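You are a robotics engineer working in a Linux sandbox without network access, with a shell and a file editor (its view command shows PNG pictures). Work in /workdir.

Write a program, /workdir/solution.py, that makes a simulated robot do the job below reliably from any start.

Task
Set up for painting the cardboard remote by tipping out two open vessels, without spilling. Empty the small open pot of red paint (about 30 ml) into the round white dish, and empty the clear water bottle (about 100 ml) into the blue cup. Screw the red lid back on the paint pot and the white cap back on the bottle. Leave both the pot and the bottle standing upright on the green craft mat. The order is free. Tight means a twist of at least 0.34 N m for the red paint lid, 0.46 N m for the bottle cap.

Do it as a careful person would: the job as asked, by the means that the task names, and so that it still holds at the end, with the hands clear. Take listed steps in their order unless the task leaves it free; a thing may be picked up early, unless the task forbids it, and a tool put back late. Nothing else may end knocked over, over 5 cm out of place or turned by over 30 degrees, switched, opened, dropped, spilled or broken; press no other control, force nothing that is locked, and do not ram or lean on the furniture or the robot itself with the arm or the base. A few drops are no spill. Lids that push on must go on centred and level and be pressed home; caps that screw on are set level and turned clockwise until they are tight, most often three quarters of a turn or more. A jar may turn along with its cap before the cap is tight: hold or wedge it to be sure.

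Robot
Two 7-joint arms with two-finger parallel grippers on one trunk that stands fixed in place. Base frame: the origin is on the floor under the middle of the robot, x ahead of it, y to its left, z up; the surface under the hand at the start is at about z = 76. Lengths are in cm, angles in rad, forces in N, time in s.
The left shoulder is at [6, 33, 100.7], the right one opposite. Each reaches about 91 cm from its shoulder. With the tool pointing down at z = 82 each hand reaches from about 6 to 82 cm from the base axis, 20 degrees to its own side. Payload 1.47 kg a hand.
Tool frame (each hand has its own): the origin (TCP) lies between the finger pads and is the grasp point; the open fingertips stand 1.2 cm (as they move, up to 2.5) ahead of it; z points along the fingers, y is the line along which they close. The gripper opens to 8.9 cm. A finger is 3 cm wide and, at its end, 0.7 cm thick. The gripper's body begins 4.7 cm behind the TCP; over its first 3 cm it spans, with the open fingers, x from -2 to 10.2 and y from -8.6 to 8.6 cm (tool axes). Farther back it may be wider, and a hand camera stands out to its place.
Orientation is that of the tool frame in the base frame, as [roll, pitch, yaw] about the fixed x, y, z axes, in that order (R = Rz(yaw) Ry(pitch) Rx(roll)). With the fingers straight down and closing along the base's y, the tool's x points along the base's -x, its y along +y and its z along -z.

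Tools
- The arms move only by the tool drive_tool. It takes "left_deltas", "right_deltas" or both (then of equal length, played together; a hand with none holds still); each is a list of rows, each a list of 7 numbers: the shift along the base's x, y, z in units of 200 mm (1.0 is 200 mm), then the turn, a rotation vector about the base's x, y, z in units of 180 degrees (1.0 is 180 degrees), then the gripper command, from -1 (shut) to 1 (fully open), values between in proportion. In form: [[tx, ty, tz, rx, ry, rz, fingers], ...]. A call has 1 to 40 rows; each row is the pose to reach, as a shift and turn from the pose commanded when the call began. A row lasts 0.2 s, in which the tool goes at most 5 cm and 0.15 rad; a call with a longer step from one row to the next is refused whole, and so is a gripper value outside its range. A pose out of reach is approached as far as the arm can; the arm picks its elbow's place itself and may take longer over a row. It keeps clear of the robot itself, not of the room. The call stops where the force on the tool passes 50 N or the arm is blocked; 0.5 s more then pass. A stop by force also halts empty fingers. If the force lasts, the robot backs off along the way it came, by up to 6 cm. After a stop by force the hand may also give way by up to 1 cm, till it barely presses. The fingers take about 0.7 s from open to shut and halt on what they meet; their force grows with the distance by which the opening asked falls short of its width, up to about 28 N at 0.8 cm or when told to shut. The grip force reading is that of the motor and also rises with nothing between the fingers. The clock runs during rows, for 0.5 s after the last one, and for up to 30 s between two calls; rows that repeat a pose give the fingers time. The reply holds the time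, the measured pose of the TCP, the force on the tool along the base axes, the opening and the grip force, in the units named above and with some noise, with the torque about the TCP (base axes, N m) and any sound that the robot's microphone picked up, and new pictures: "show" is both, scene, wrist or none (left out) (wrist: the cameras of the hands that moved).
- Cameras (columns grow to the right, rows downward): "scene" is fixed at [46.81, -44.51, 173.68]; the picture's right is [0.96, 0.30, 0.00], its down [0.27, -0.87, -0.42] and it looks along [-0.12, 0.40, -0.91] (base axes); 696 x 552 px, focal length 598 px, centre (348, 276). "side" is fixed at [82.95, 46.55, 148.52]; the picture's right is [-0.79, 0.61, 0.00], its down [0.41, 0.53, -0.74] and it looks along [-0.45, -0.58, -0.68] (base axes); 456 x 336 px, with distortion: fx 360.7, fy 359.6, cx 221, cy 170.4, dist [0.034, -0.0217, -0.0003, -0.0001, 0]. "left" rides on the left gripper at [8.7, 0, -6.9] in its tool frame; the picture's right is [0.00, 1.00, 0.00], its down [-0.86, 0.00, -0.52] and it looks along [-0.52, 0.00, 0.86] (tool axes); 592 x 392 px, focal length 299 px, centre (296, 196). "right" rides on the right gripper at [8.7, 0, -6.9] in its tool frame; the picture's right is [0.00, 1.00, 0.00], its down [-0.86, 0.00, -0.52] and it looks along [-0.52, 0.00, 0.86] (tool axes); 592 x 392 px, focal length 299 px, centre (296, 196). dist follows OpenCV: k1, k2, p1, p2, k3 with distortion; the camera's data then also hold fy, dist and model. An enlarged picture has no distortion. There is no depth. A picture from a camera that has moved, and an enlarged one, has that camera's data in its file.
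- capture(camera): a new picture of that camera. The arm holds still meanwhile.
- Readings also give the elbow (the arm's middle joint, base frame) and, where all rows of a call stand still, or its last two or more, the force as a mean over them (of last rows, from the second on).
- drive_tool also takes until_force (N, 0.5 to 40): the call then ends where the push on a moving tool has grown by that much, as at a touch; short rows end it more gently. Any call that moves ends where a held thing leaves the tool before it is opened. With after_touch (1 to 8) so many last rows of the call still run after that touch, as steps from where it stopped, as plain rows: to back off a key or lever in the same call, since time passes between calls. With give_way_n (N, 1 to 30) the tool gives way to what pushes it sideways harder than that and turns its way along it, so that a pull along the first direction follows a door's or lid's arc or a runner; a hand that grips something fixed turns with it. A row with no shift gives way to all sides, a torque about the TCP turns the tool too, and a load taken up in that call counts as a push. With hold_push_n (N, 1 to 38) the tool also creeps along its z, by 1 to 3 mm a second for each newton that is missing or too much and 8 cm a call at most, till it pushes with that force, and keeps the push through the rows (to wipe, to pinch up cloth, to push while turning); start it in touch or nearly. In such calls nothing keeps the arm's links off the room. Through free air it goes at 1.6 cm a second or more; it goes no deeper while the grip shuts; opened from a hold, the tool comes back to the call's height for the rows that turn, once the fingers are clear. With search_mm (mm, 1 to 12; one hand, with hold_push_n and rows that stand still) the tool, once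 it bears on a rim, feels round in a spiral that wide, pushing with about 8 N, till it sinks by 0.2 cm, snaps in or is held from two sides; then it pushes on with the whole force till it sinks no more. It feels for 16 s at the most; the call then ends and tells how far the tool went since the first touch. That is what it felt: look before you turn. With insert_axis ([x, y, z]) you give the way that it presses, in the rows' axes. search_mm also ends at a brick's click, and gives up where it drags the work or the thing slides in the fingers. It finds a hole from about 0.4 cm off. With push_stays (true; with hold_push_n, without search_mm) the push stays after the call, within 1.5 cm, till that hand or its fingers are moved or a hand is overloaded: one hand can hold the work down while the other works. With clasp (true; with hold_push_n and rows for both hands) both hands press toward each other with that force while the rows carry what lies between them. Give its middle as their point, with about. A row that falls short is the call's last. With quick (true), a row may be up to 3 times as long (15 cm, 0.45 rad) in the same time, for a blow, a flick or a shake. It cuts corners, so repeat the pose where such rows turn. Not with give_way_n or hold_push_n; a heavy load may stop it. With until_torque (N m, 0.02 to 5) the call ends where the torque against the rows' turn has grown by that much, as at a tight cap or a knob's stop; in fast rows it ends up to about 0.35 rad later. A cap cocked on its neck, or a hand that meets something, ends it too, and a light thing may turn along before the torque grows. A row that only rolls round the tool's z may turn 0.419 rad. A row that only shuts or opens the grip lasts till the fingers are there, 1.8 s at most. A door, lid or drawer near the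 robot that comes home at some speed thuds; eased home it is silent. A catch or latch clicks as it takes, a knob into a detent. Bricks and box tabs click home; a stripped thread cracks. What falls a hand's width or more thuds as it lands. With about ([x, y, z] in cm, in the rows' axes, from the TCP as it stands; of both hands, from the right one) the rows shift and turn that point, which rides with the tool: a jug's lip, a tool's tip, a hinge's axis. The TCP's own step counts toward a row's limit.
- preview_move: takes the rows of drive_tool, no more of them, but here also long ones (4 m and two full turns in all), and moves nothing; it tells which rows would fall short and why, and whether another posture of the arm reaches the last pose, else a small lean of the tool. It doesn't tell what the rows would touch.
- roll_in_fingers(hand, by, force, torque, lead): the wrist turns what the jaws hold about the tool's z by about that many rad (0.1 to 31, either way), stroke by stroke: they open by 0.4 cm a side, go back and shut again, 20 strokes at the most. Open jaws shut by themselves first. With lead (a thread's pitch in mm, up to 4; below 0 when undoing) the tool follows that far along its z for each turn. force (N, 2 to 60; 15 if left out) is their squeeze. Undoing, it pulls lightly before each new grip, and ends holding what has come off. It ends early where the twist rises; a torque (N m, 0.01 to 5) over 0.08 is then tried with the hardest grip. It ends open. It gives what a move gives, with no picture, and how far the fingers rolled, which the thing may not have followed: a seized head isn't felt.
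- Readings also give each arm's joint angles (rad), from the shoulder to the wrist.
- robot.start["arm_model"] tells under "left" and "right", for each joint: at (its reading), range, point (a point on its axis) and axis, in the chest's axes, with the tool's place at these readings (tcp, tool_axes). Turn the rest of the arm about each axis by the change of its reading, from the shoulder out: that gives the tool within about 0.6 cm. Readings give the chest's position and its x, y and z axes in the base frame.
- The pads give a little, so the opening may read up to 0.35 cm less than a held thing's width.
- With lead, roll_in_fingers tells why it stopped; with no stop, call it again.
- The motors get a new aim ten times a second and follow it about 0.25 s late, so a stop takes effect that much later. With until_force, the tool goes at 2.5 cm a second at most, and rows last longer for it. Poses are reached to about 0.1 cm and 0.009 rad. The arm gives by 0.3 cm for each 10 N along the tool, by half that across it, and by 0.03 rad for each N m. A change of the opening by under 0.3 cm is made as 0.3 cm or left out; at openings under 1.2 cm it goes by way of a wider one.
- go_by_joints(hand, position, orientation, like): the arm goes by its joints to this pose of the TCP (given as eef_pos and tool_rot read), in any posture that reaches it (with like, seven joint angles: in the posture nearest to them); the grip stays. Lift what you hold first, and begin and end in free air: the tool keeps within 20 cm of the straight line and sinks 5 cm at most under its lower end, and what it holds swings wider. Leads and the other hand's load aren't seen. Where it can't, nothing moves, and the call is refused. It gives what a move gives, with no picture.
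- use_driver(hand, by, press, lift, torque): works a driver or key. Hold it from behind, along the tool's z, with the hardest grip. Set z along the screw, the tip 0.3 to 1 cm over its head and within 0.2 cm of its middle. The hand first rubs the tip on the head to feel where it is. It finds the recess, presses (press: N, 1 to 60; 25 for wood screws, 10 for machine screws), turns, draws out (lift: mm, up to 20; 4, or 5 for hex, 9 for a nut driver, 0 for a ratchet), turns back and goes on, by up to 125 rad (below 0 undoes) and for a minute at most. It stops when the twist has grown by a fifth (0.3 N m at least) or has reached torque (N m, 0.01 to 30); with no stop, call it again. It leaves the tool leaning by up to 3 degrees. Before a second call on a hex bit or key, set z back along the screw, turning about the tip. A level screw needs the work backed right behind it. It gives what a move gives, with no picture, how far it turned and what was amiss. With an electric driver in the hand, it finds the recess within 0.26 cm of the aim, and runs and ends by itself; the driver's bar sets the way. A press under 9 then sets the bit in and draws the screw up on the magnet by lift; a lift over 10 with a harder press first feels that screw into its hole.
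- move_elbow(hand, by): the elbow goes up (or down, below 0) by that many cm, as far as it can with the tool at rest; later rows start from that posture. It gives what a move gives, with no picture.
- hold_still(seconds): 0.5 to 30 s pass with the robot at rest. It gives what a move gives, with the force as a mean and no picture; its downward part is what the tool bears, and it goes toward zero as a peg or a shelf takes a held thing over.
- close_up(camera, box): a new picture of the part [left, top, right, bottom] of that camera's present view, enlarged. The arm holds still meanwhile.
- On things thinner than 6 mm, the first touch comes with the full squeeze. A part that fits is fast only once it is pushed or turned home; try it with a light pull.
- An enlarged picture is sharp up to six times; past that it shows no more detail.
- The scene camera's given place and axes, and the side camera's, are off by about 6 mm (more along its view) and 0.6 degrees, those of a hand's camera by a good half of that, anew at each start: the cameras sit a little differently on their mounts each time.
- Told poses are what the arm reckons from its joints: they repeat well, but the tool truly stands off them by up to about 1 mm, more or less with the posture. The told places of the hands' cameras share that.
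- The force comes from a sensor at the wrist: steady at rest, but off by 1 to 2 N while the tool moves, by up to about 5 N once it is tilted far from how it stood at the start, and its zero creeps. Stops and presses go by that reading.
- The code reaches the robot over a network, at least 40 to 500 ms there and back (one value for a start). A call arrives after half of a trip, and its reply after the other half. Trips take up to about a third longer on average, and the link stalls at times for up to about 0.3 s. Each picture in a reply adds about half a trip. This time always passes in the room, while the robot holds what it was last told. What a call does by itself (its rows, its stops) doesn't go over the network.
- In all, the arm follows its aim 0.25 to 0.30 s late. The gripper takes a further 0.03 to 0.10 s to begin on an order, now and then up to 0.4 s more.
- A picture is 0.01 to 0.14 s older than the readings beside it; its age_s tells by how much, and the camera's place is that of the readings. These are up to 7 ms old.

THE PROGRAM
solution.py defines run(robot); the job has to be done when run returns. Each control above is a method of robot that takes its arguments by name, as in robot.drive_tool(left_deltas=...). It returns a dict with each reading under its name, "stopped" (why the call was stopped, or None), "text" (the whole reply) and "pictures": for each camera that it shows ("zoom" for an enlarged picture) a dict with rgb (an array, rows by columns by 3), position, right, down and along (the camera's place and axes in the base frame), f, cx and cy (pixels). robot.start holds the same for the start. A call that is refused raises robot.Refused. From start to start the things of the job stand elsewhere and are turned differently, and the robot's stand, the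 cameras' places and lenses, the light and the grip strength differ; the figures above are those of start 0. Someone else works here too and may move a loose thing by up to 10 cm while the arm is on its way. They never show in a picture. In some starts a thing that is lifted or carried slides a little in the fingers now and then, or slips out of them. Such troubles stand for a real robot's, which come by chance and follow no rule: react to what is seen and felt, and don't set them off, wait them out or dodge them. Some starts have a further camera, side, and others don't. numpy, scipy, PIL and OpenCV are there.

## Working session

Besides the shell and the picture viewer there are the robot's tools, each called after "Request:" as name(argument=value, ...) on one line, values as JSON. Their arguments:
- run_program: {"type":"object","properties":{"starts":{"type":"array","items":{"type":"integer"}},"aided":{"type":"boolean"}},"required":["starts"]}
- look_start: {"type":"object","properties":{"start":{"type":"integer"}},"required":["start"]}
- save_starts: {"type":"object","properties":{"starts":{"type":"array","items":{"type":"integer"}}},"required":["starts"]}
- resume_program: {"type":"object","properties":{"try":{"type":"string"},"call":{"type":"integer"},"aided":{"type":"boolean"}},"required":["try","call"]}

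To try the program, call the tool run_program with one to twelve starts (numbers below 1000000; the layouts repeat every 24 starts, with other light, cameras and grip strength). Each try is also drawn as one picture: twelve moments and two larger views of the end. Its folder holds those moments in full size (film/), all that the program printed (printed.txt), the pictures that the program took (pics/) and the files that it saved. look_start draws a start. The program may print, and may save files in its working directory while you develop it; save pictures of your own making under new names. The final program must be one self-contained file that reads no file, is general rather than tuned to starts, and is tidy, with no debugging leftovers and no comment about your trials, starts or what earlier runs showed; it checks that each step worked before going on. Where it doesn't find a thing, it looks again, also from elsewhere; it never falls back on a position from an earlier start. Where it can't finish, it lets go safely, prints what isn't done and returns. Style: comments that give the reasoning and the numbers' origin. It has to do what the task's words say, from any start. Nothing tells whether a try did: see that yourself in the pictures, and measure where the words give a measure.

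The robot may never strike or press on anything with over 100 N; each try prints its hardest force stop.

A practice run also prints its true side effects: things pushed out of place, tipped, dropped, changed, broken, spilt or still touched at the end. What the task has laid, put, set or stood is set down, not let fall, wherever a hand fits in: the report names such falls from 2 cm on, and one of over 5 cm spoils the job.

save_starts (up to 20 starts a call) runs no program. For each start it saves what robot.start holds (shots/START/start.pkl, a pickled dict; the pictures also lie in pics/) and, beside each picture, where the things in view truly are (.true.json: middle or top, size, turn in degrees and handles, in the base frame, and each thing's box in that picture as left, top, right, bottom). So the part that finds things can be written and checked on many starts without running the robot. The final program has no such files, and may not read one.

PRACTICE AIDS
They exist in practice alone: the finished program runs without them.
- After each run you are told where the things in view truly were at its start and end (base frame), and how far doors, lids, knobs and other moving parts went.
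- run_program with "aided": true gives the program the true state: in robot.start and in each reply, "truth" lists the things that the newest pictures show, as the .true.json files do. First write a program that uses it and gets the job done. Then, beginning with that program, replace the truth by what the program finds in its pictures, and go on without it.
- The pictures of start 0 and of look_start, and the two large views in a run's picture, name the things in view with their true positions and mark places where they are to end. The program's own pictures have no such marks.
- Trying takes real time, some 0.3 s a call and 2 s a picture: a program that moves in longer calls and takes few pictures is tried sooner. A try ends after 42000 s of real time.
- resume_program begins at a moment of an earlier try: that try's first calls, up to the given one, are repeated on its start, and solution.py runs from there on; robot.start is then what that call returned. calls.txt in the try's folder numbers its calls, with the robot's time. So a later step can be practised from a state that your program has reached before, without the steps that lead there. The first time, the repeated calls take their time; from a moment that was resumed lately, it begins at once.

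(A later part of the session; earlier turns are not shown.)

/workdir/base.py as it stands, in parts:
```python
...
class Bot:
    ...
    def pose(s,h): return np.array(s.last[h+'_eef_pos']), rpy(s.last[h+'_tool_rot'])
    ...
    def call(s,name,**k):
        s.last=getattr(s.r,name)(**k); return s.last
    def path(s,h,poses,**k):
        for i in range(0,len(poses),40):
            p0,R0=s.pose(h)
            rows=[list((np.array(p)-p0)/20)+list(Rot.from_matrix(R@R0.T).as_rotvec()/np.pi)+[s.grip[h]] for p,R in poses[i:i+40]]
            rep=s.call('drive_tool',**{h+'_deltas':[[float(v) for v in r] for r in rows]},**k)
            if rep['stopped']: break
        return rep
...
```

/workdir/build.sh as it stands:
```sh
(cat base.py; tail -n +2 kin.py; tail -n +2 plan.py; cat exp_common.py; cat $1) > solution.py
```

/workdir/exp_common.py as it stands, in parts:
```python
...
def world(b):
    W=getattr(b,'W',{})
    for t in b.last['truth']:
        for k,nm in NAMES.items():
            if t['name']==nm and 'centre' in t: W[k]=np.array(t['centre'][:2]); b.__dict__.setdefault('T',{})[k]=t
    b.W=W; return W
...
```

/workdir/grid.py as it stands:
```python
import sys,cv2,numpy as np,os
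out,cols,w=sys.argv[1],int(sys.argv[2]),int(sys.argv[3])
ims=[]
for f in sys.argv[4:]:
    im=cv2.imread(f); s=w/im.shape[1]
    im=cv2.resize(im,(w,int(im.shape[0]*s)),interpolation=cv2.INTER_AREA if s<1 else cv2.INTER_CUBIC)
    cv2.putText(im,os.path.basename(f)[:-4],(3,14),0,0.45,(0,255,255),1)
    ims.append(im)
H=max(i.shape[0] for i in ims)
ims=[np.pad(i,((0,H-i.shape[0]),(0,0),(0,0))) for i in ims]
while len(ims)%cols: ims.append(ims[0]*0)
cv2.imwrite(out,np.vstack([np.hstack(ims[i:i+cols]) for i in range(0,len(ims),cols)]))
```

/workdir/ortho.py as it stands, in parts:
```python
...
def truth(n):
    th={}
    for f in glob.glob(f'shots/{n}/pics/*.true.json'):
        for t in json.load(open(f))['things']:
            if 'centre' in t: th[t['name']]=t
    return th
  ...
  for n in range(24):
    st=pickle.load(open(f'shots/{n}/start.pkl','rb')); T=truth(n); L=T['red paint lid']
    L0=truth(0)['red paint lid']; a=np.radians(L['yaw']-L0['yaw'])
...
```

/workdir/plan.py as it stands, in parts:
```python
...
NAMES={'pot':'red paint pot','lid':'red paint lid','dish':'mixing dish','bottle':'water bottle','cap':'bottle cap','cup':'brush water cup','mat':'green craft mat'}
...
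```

Request:
resume_program(try="006_start0", call=160, aided=true)

```text
start 0: the program ran to its end; ended at 280 s after 48 calls; force stops 0; side effects: red paint/cap is still touched; picture: runs/014_start0/film.png
truly, at the start (base frame, cm): red paint pot middle [53.4, 16.5, 78.7], turned -116.0 degrees; mixing dish middle [35.5, -10.9, 77.5], turned -93.0 degrees; green craft mat top [69.7, 2.9, 76.3], turned -92.0 degrees; water bottle middle [35.8, -36.9, 84.4], turned -85.0 degrees; brush water cup middle [51.5, -6.5, 80.3], turned -141.0 degrees; red paint lid middle [37.6, 18.8, 76.6], turned -92.0 degrees; bottle cap middle [59.5, -21.8, 76.8], turned -92.0 degrees; green craft mat middle [69.7, 2.9, 76.1], turned -93.0 degrees; card offcut middle [64.4, 24.5, 76.5], turned 38.0 degrees; card offcut middle [63.5, 28.6, 76.5], turned -67.0 degrees
truly, at the end (base frame, cm): red paint pot middle [64.9, 11.6, 79.1], turned -163.0 degrees; mixing dish middle [35.5, -10.9, 77.5], turned -93.0 degrees; green craft mat top [69.7, 2.9, 76.3], turned -92.0 degrees; water bottle middle [64.7, -6.0, 84.7], turned -84.0 degrees; brush water cup middle [51.5, -6.5, 80.3], turned -141.0 degrees; red paint lid middle [64.8, 11.7, 81.7], turned 87.0 degrees; green craft mat middle [69.7, 2.9, 76.1], turned -93.0 degrees; card offcut middle [64.4, 24.5, 76.5], turned 38.0 degrees; card offcut middle [68.5, 24.1, 76.5], turned -22.0 degrees; scrap tray middle [67.8, 26.5, 77.5], turned -92.0 degrees; card offcut middle [63.5, 28.6, 76.5], turned -67.0 degrees; pencil middle [83.8, 8.6, 76.4], turned -90.0 degrees; sanding block middle [82.3, 27.1, 77.5], turned -87.0 degrees; ruler middle [87.2, 4.5, 76.1], turned -93.0 degrees; eraser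 middle [82.9, -6.9, 76.6], turned -84.0 degrees; black paint lid middle [95.6, -0.8, 81.1], turned -82.0 degrees
,  17.57, 111.96]), array([[ 0.39, -0.77,  0.51],
       [-0.46, -0.64, -0.61],
       [ 0.8 , -0.  , -0.6 ]])) [ 39.99 -34.98 114.07]
[64.7 11.9]
grasp p [37.6  18.8  78.51] q7 0.50 F [-0.2, 0.1, -0.6] T 0.0 g 4.72 | ([64.7, 11.9, 79.0], -86.0, 0) ([37.6, 18.7, 76.6], -92.0, 0) 
above p [64.67 11.9  84.92] q7 0.08 F [0.1, 0.3, -0.3] T 0.0 g 4.72 | ([64.7, 11.9, 79.0], -86.0, 0) ([64.7, 11.8, 83.0], -92.0, 0) 
down p [64.72 11.9  84.19] q7 0.08 F [0.0, 0.5, 0.1] T 0.01 g 4.72 | ([64.7, 11.9, 79.0], -86.0, 0) ([64.8, 11.9, 82.3], -92.0, 0) stopped in row 11 (left hand): the force on the to
push p [64.73 11.88 83.94] q7 0.08 F [-0.8, 0.5, 8.4] T 0.01 g 4.72 | ([64.7, 11.9, 79.0], -87.0, 1) ([64.8, 11.8, 82.1], -92.0, 6) 
turn0 p [64.8  11.79 83.76] q7 -0.31 F [-0.3, 0.1, 8.6] T 0.01 g 4.72 | ([64.8, 12.0, 79.1], -109.0, 6) ([64.8, 11.7, 81.9], -115.0, 6) 
turn1 p [64.84 11.84 83.74] q7 -0.72 F [0.6, 0.3, 10.0] T 0.02 g 4.72 | ([64.9, 12.0, 79.1], -119.0, 6) ([64.9, 11.7, 81.9], -138.0, 6) 
turn2 p [64.91 11.83 83.72] q7 -1.12 F [0.9, 0.3, 10.6] T 0.03 g 4.72 | ([65.1, 12.0, 79.1], -127.0, 6) ([64.9, 11.7, 81.8], -161.0, 6) 
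turn3 p [64.88 11.8  83.71] q7 -1.52 F [1.0, -0.5, 9.8] T 0.03 g 4.72 | ([65.1, 11.9, 79.1], -134.0, 6) ([64.9, 11.7, 81.8], 176.0, 6) 
turn4 p [64.87 11.8  83.69] q7 -1.92 F [0.4, 0.4, 11.1] T 0.01 g 4.72 | ([65.1, 11.8, 79.1], -140.0, 6) ([64.8, 11.8, 81.8], 153.0, 6) 
turn5 p [64.84 11.77 83.67] q7 -2.32 F [2.0, -0.6, 9.4] T 0.01 g 4.72 | ([65.1, 11.7, 79.1], -148.0, 6) ([64.8, 11.7, 81.8], 131.0, 6) 
turn6 p [64.83 11.72 83.64] q7 -2.72 F [0.5, -0.9, 11.0] T 0.02 g 4.72 | ([65.0, 11.5, 79.1], -156.0, 5) ([64.8, 11.7, 81.8], 108.0, 6) 
turn7 p [64.77 11.67 83.62] q7 -3.07 F [0.3, -1.6, 6.3] T 0.02 g 4.72 | ([64.9, 11.5, 79.1], -163.0, 5) ([64.8, 11.7, 81.7], 87.0, 5) 
turn8 p [64.76 11.7  83.62] q7 -3.06 F [0.3, -1.7, 6.8] T 0.03 g 4.72 | ([64.9, 11.5, 79.1], -163.0, 5) ([64.8, 11.7, 81.7], 87.0, 5) 
turn9 p [64.76 11.71 83.62] q7 -3.06 F [0.6, -1.6, 6.5] T 0.02 g 4.72 | ([64.9, 11.5, 79.1], -163.0, 5) ([64.8, 11.7, 81.7], 87.0, 5) 
turn10 p [64.76 11.72 83.61] q7 -3.06 F [0.4, -1.2, 11.6] T 0.03 g 4.72 | ([64.9, 11.5, 79.1], -163.0, 5) ([64.8, 11.7, 81.7], 87.0, 5) 
turn11 p [64.76 11.72 83.63] q7 -3.06 F [0.3, -1.2, 11.1] T 0.03 g 4.72 | ([64.9, 11.5, 79.1], -163.0, 5) ([64.8, 11.7, 81.7], 87.0, 5) 
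turn12 p [64.76 11.72 83.62] q7 -3.06 F [1.2, -1.4, 7.8] T 0.01 g 4.72 | ([64.9, 11.6, 79.1], -163.0, 5) ([64.8, 11.7, 81.7], 87.0, 5)
```

```bash
cd /workdir
ls runs/014_start0/pics | grep png | tail -22; tail -50 runs/014_start0/calls.txt | head -34 | tr '\n' ';'
```

```text
191_left.png
191_scene.png
194_left.png
195_zoom.png
197_left.png
198_zoom.png
204_left.png
205_zoom.png
207_left.png
208_zoom.png
214_left.png
215_zoom.png
218_left.png
218_scene.png
219_left.png
220_zoom.png
221_left.png
221_scene.png
222_left.png
223_zoom.png
239_left.png
240_zoom.png
159 218.4 s drive_tool;160 220.1 s hold_still;161 222.8 s go_by_joints;162 223.7 s drive_tool;163 226.7 s drive_tool;164 229.0 s drive_tool;165 229.1 s capture;166 229.3 s close_up;167 232.3 s drive_tool;168 232.5 s capture;169 232.7 s close_up;170 235.0 s drive_tool;171 237.3 s drive_tool;172 239.7 s drive_tool;173 241.4 s drive_tool;174 241.5 s capture;175 241.7 s close_up;176 244.0 s drive_tool;177 244.2 s capture;178 244.3 s close_up;179 246.7 s drive_tool;180 248.0 s drive_tool;181 249.6 s drive_tool;182 251.2 s drive_tool;183 251.4 s capture;184 251.6 s close_up;185 253.7 s drive_tool;186 256.5 s drive_tool;187 258.1 s drive_tool;188 258.4 s capture;189 258.6 s close_up;190 261.6 s drive_tool;191 261.8 s capture;192 262.0 s close_up;
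```

```bash
cd /workdir && P=runs/014_start0/pics; python grid.py tmp/g.png 4 440 $P/195_zoom.png $P/198_zoom.png $P/205_zoom.png $P/208_zoom.png $P/215_zoom.png $P/220_zoom.png $P/223_zoom.png $P/240_zoom.png; cat $P/195_zoom.json; python -c "
import cv2;print(cv2.imread('$P/195_zoom.png').shape)"
```

```text
{"position": [56.16, 11.77, 93.83], "right": [-0.0033, 1.0, 0.0006], "down": [0.8556, 0.0025, 0.5177], "along": [0.5177, 0.0022, -0.8556], "f": 723.4, "cx": 292.4, "cy": 147.6, "age_s": 0.044}(392, 592, 3)
```

View /workdir/tmp/g.png

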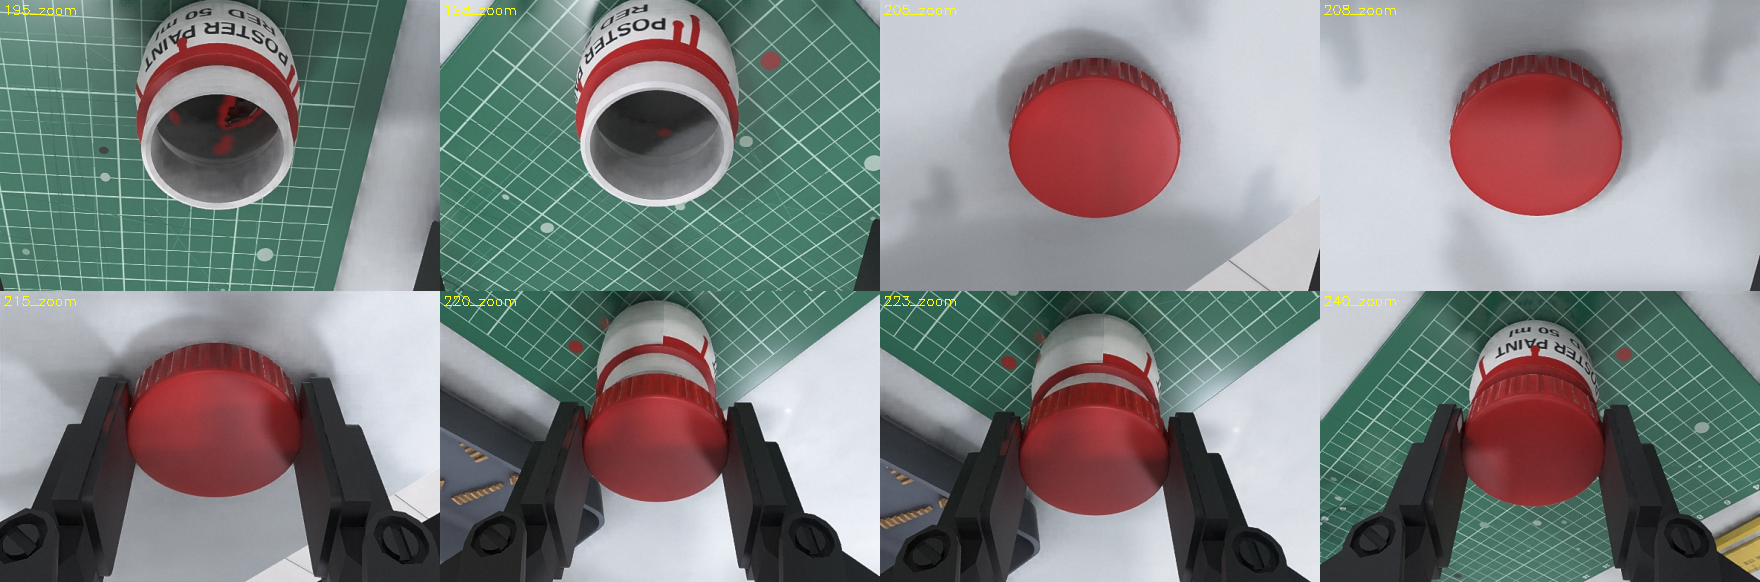

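```bash
cd /workdir && cat > vt.py <<'E'
import json,numpy as np,cv2
from scipy import ndimage as ndi
np.set_printoptions(precision=3,suppress=True,linewidth=200)
def load(f):
    d={k:(np.array(v) if isinstance(v,list) else v) for k,v in json.load(open(f+'.json')).items()}
    d['rgb']=cv2.imread(f+'.png')[:,:,::-1].copy(); return d
def proj(pic,P):
    d=np.asarray(P,float)-pic['position']; z=d@pic['along']
    return np.stack([pic['cx']+pic['f']*(d@pic['right'])/z, pic['cy']+pic['f']*(d@pic['down'])/z],-1)
def samp(pic,P):
    uv=(proj(pic,P)-.5).astype(np.float32); return cv2.remap(pic['rgb'],uv[...,0],uv[...,1],cv2.INTER_LINEAR)
def rect(pic,c,half=3.5,res=.02):
    a=np.arange(-half,half,res); X,Y=np.meshgrid(a,a,indexing='ij')
    return samp(pic,np.dstack([X+c[0],Y+c[1],X*0+c[2]]))
def polar(pic,c,r0,r1,res=.01,n=360):
    r=np.arange(r0,r1,res)[:,None]; t=np.arange(n)*2*np.pi/n
    return samp(pic,np.dstack([c[0]+r*np.cos(t),c[1]+r*np.sin(t),r*t*0+c[2]]))
E
python - <<'E'
from vt import *
P='runs/014_start0/pics/'
row=[];row2=[]
for f,c in (('195',[64.7,11.9,81.7]),('198',[64.7,11.9,81.7]),('205',[37.6,18.8,77.2]),('208',[37.6,18.8,77.2]),('215',[37.6,18.8,77.2])):
    pic=load(P+f+'_zoom'); im=rect(pic,c); 
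    for r in (1.9,2.1,2.35): 
        for t in np.arange(0,6.28,.2): cv2.circle(im,(int(175+r*50*np.cos(t)),int(175+r*50*np.sin(t))),0,(255,255,0))
    row.append(im); row2.append(polar(pic,c,1.3,3,.007,350)); print(pic['position'],pic['f'])
cv2.imwrite('tmp/g.png',np.vstack([np.hstack(row),np.hstack(row2)])[:,:,::-1])
E
```

```text
[56.16 11.77 93.83] 723.4
[59.15 18.28 93.73] 723.4
[43.07 12.32 89.9 ] 746.5
[32.13 25.33 89.93] 751.3
[43.11 12.31 85.44] 580.2
```

View /workdir/tmp/g.png

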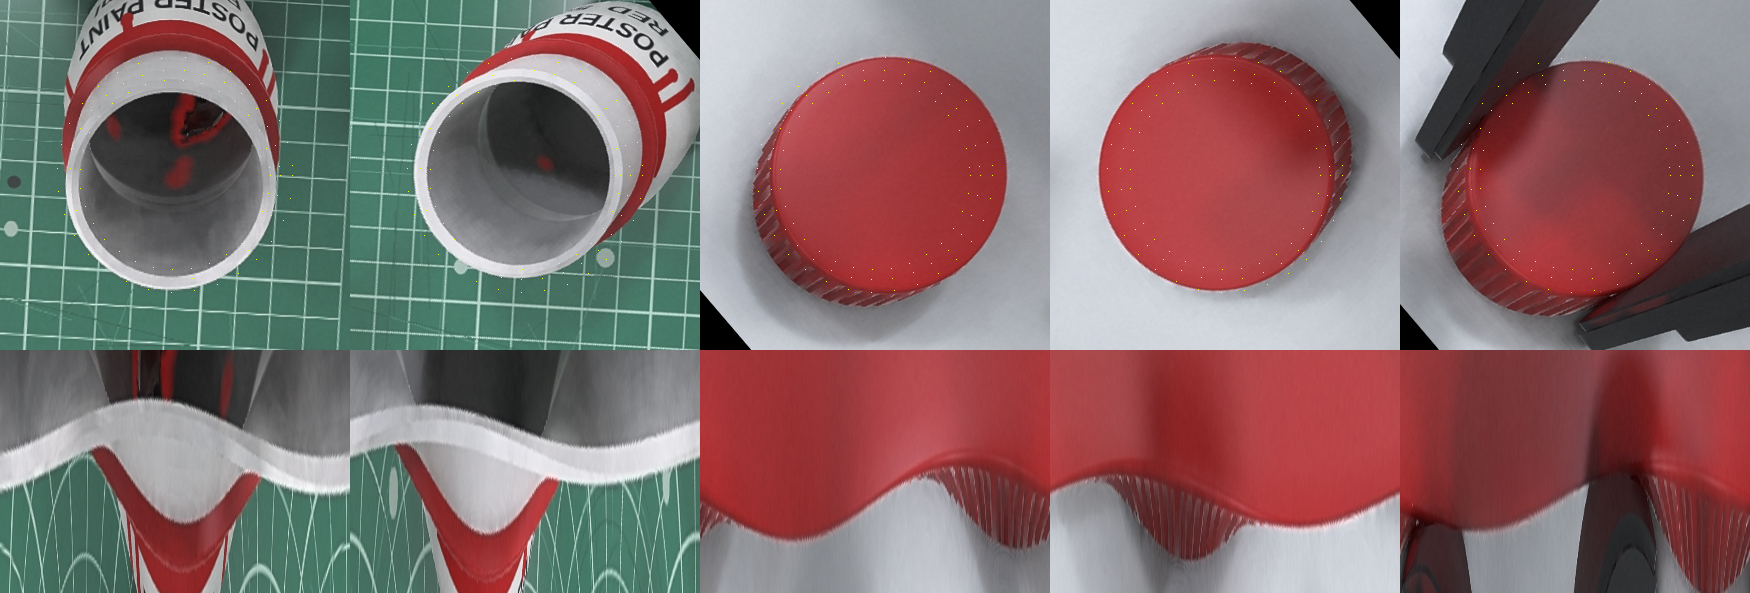

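```bash
cd /workdir && cat >> vt.py <<'E'
def chan(rgb,kind):
    r,g,b=np.moveaxis(rgb.astype(np.float32)+8,-1,0)
    return np.log(r/g) if kind=='red' else np.log(r+g+b)
def fit(pic,c,r,kind,sign,arc=None,free=False,w=.4):
    c=np.array(c,float); az=np.arctan2(*(c-pic['position'])[1::-1])
    t=np.linspace(0,2*np.pi,180,endpoint=False) if arc is None else az+np.linspace(*arc,120)
    u=np.stack([np.cos(t),np.sin(t),0*t],1)
    for w in (w,.15,.08):
        d=np.arange(-w,w,.005); F=chan(samp(pic,c+(r+d)[:,None,None]*u),kind)
        G=sign*ndi.gaussian_filter1d(F,4,axis=0,order=1); e=d[G.argmax(0)]
        A=np.c_[u[:,:2],np.ones(len(u))] if free else u[:,:2]; wt=np.ones(len(e))
        for _ in range(12):
            x=np.linalg.lstsq(A*wt[:,None],e*wt,rcond=None)[0]; res=e-A@x; wt=1/np.sqrt(1+(res/.02)**2)
        c[:2]+=x[:2]; r+=x[2] if free else 0
    return c,round(r,3),round(np.median(abs(res)),4)
E
python - <<'E'
from vt import *
P='runs/014_start0/pics/'
for f in ('195','198'):
    pic=load(P+f+'_zoom'); c,r,e=fit(pic,[64.7,11.9,81.7],1.85,'lum',1,free=True); ax=pic['down'][:2]/np.linalg.norm(pic['down'][:2]); ay=pic['right'][:2]
    print(c,r,e,'tool',(c[:2]-[64.7,11.9])@ax,(c[:2]-[64.7,11.9])@ay, fit(pic,c,2.1,'lum',-1,(-1.5,1.5),True,.15))
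for f in ('205','208','215','220','223'):
    pic=load(P+f+'_zoom'); ax=pic['down'][:2]/np.linalg.norm(pic['down'][:2]); ay=pic['right'][:2]
    c0={'220':[64.67,11.9,83.61],'223':[64.72,11.9,82.88]}.get(f,[37.6,18.8,77.2])
    c,r,e=fit(pic,c0,2.33,'red',-1,(-1.3,1.3))
    c2,r2,e2=fit(pic,c-[0,0,1.2],2.36,'red',-1,(np.pi-1,np.pi+1))
    print(f,c,r,e,'tool',(c[:2]-c0[:2])@ax,(c[:2]-c0[:2])@ay,'near',(c2[:2]-c0[:2])@ax,(c2[:2]-c0[:2])@ay,e2,fit(pic,c,2.33,'red',-1,(-1.5,1.5),True)[1])
E
```

```text
[64.882 11.807 81.7  ] 1.841 0.0003 tool 0.1819362881881018 -0.09351692586210533 (array([64.877, 11.812, 81.7  ]), np.float64(2.112), np.float64(0.0042))
[64.658 11.756 81.7  ] 1.829 0.0004 tool 0.08279439373227412 -0.12503246608747023 (array([64.656, 11.761, 81.7  ]), np.float64(2.096), np.float64(0.0043))
205 [37.568 19.088 77.2  ] 2.33 0.0026 tool 0.23966039756254065 -0.162173155330252 near 0.24784179356012687 -0.16870510435271416 0.0057 2.347
208 [37.564 18.607 77.2  ] 2.33 0.0025 tool 0.1241538678856587 -0.15208641663517256 near 0.1555595566664666 -0.1581808456467329 0.0042 2.344
215 [37.647 19.022 77.2  ] 2.33 0.0009 tool 0.1387129718932626 -0.17922771549249183 near 0.1571918678774438 -0.18316291150082548 0.0045 2.34
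220 [64.685 12.152 83.61 ] 2.33 0.005 tool 0.18273065958200557 -0.1748500171134666 near 0.16950576612385984 -0.17604053744842088 0.0044 2.356
223 [64.725 12.154 82.88 ] 2.33 0.0044 tool 0.18989615804556145 -0.16817445658101163 near 0.20050300665747403 -0.17255716413261177 0.0043 2.344
```

```bash
cd /workdir
cat > e7.py <<'E'
def run(robot):
    b=Bot(robot); h='left'; b.grip[h]=-1
    p0,R=b.pose(h); c=np.array([64.7,11.9]); print(R[:,0])
    def go(p,n=1,still=0,**k):
        a=b.pose(h)[0]; return b.path(h,[(a+(np.array(p)-a)*j/n,R) for j in list(range(1,n+1))+[n]*still],**k)
    r=b.call('hold_still',seconds=1); F0=np.array(r['left_mean force']); T0=np.array(r['left_torque']); print(F0,T0)
    for d in [(x,0) for x in (-.2,-.15,-.1,-.05,0,.05,.1,.15,.2)]+[(0,y) for y in (-.2,-.15,-.1,-.05,.05,.1,.15,.2)]:
        go([*(c+d),84.45],2); go([*(c+d),84.45]); a=b.pose(h)[0]
        r=go([*(c+d),84.05],3,3); world(b)
        print(d,'above',((a[:2]-c)*10).round(1),'at',((b.pose(h)[0][:2]-c)*10).round(1),b.pose(h)[0][2],'F',np.array(r['left_mean force'])-F0,'T',np.array(r['left_torque'])-T0,b.T['pot']['centre'],b.T['lid']['tilt'])
        go([*(c+d),84.45],1)
E
sh build.sh e7.py
```

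```text
(no output)
```

Request:
resume_program(try="014_start0", call=189, aided=true)

```text
start 0: the program ran to its end; ended at 341 s after 69 calls; force stops 0; side effects: red paint/cap is still touched; picture: runs/015_start0/film.png
truly, at the start (base frame, cm): red paint pot middle [53.4, 16.5, 78.7], turned -116.0 degrees; mixing dish middle [35.5, -10.9, 77.5], turned -93.0 degrees; green craft mat top [69.7, 2.9, 76.3], turned -92.0 degrees; water bottle middle [35.8, -36.9, 84.4], turned -85.0 degrees; brush water cup middle [51.5, -6.5, 80.3], turned -141.0 degrees; red paint lid middle [37.6, 18.8, 76.6], turned -92.0 degrees; bottle cap middle [59.5, -21.8, 76.8], turned -92.0 degrees; green craft mat middle [69.7, 2.9, 76.1], turned -93.0 degrees; card offcut middle [64.4, 24.5, 76.5], turned 38.0 degrees; card offcut middle [63.5, 28.6, 76.5], turned -67.0 degrees
truly, at the end (base frame, cm): red paint pot middle [64.8, 11.9, 79.0], turned -86.0 degrees; mixing dish middle [35.5, -10.9, 77.5], turned -93.0 degrees; green craft mat top [69.7, 2.9, 76.3], turned -92.0 degrees; water bottle middle [64.7, -6.0, 84.7], turned -84.0 degrees; brush water cup middle [51.5, -6.5, 80.3], turned -141.0 degrees; red paint lid middle [64.8, 12.1, 82.4], turned -92.0 degrees; green craft mat middle [69.7, 2.9, 76.1], turned -93.0 degrees; card offcut middle [64.4, 24.5, 76.5], turned 38.0 degrees; card offcut middle [68.5, 24.1, 76.5], turned -22.0 degrees; scrap tray middle [67.8, 26.5, 77.5], turned -92.0 degrees; card offcut middle [71.6, 25.9, 76.5], turned 123.0 degrees; card offcut middle [66.6, 27.7, 76.5], turned -112.0 degrees; card offcut middle [63.5, 28.6, 76.5], turned -67.0 degrees; card offcut middle [70.1, 28.8, 76.5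], turned 8.0 degrees; pencil middle [83.8, 8.6, 76.4], turned -90.0 degrees; sanding block middle [82.3, 27.1, 77.5], turned -87.0 degrees
[ 0.65 -0.76  0.  ]
[ 0.27  0.13 -0.5 ] [-0.03  0.01  0.  ]
(-0.2, 0) above [-2.8  0. ] at [-1.4 -0.4] 84.18 F [-0.29  0.48  2.15] T [ 0.03 -0.04  0.02] [64.7, 11.9, 79.0] 0
(-0.15, 0) above [-1.4 -0.3] at [-1.4  0.1] 84.01 F [-0.16  0.14  0.05] T [-0.02  0.    0.01] [64.7, 11.9, 79.0] 0
(-0.1, 0) above [-0.7  0.3] at [-1.7 -0.1] 84.01 F [-0.15  0.22 -0.03] T [-0.02 -0.04  0.01] [64.7, 11.9, 79.0] 0
(-0.05, 0) above [-0.8  0. ] at [-0.2 -0.1] 84.18 F [-0.36 -0.19  1.34] T [0.05 0.02 0.01] [64.7, 11.9, 79.0] 0
(0, 0) above [0. 0.] at [ 0.1 -0.1] 84.18 F [-0.51  0.26  2.24] T [0.09 0.07 0.01] [64.7, 11.9, 79.0] 0
(0.05, 0) above [ 1.  -0.8] at [0.7 0.2] 84.19 F [-0.17  0.39  2.64] T [0.07 0.04 0.01] [64.7, 11.9, 79.0] 0
(0.1, 0) above [0.5 0.5] at [ 0.8 -0.5] 84.18 F [-0.51  0.28  2.61] T [-0.01 -0.03  0.01] [64.7, 11.9, 79.0] 0
(0.15, 0) above [ 1.7 -0.6] at [1.4 0.3] 84.17 F [-0.41  0.37  2.48] T [-0.06 -0.01  0.01] [64.7, 11.9, 79.0] 0
(0.2, 0) above [ 2.8 -0.4] at [ 1.9 -0.3] 84.19 F [-0.51  0.37  3.01] T [-0.02  0.05  0.01] [64.7, 11.9, 79.0] 0
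(0, -0.2) above [ 0.1 -2.6] at [-0.1 -1.8] 84.18 F [-0.6   0.57  2.56] T [ 0.02 -0.03  0.02] [64.7, 11.9, 79.0] 0
(0, -0.15) above [-0.6 -0.9] at [ 0.1 -2.8] 84.2 F [-0.85  0.75  2.65] T [ 0.04 -0.04  0.01] [64.7, 11.9, 79.0] 0
(0, -0.1) above [ 0.3 -0.3] at [-0.2 -1.4] 84.17 F [-0.56  1.54  2.95] T [ 0.03 -0.06  0.01] [64.7, 11.8, 79.0] 0
(0, -0.05) above [ 0.1 -0.5] at [ 0.  -0.3] 84.03 F [-0.31  0.1  -0.11] T [-0.02 -0.03  0.01] [64.7, 11.8, 79.0] 0
(0, 0.05) above [-0.3  0.2] at [0.2 1. ] 84.18 F [-0.92  0.05  1.58] T [-0.03 -0.08  0.02] [64.7, 11.8, 79.0] 0
(0, 0.1) above [0.5 1.3] at [0.  0.5] 84.19 F [-0.84  0.1   3.33] T [-0.11 -0.08  0.01] [64.8, 11.8, 79.0] 0
(0, 0.15) above [-0.4  1.6] at [0.3 0.7] 84.2 F [-0.69  0.1   2.98] T [-0.08 -0.07  0.02] [64.8, 11.8, 79.0] 0
(0, 0.2) above [-0.7  1.9] at [0.6 1.4] 84.21 F [-1.01  0.33  2.76] T [-0.08 -0.05  0.01] [64.8, 11.8, 79.0] 0
```

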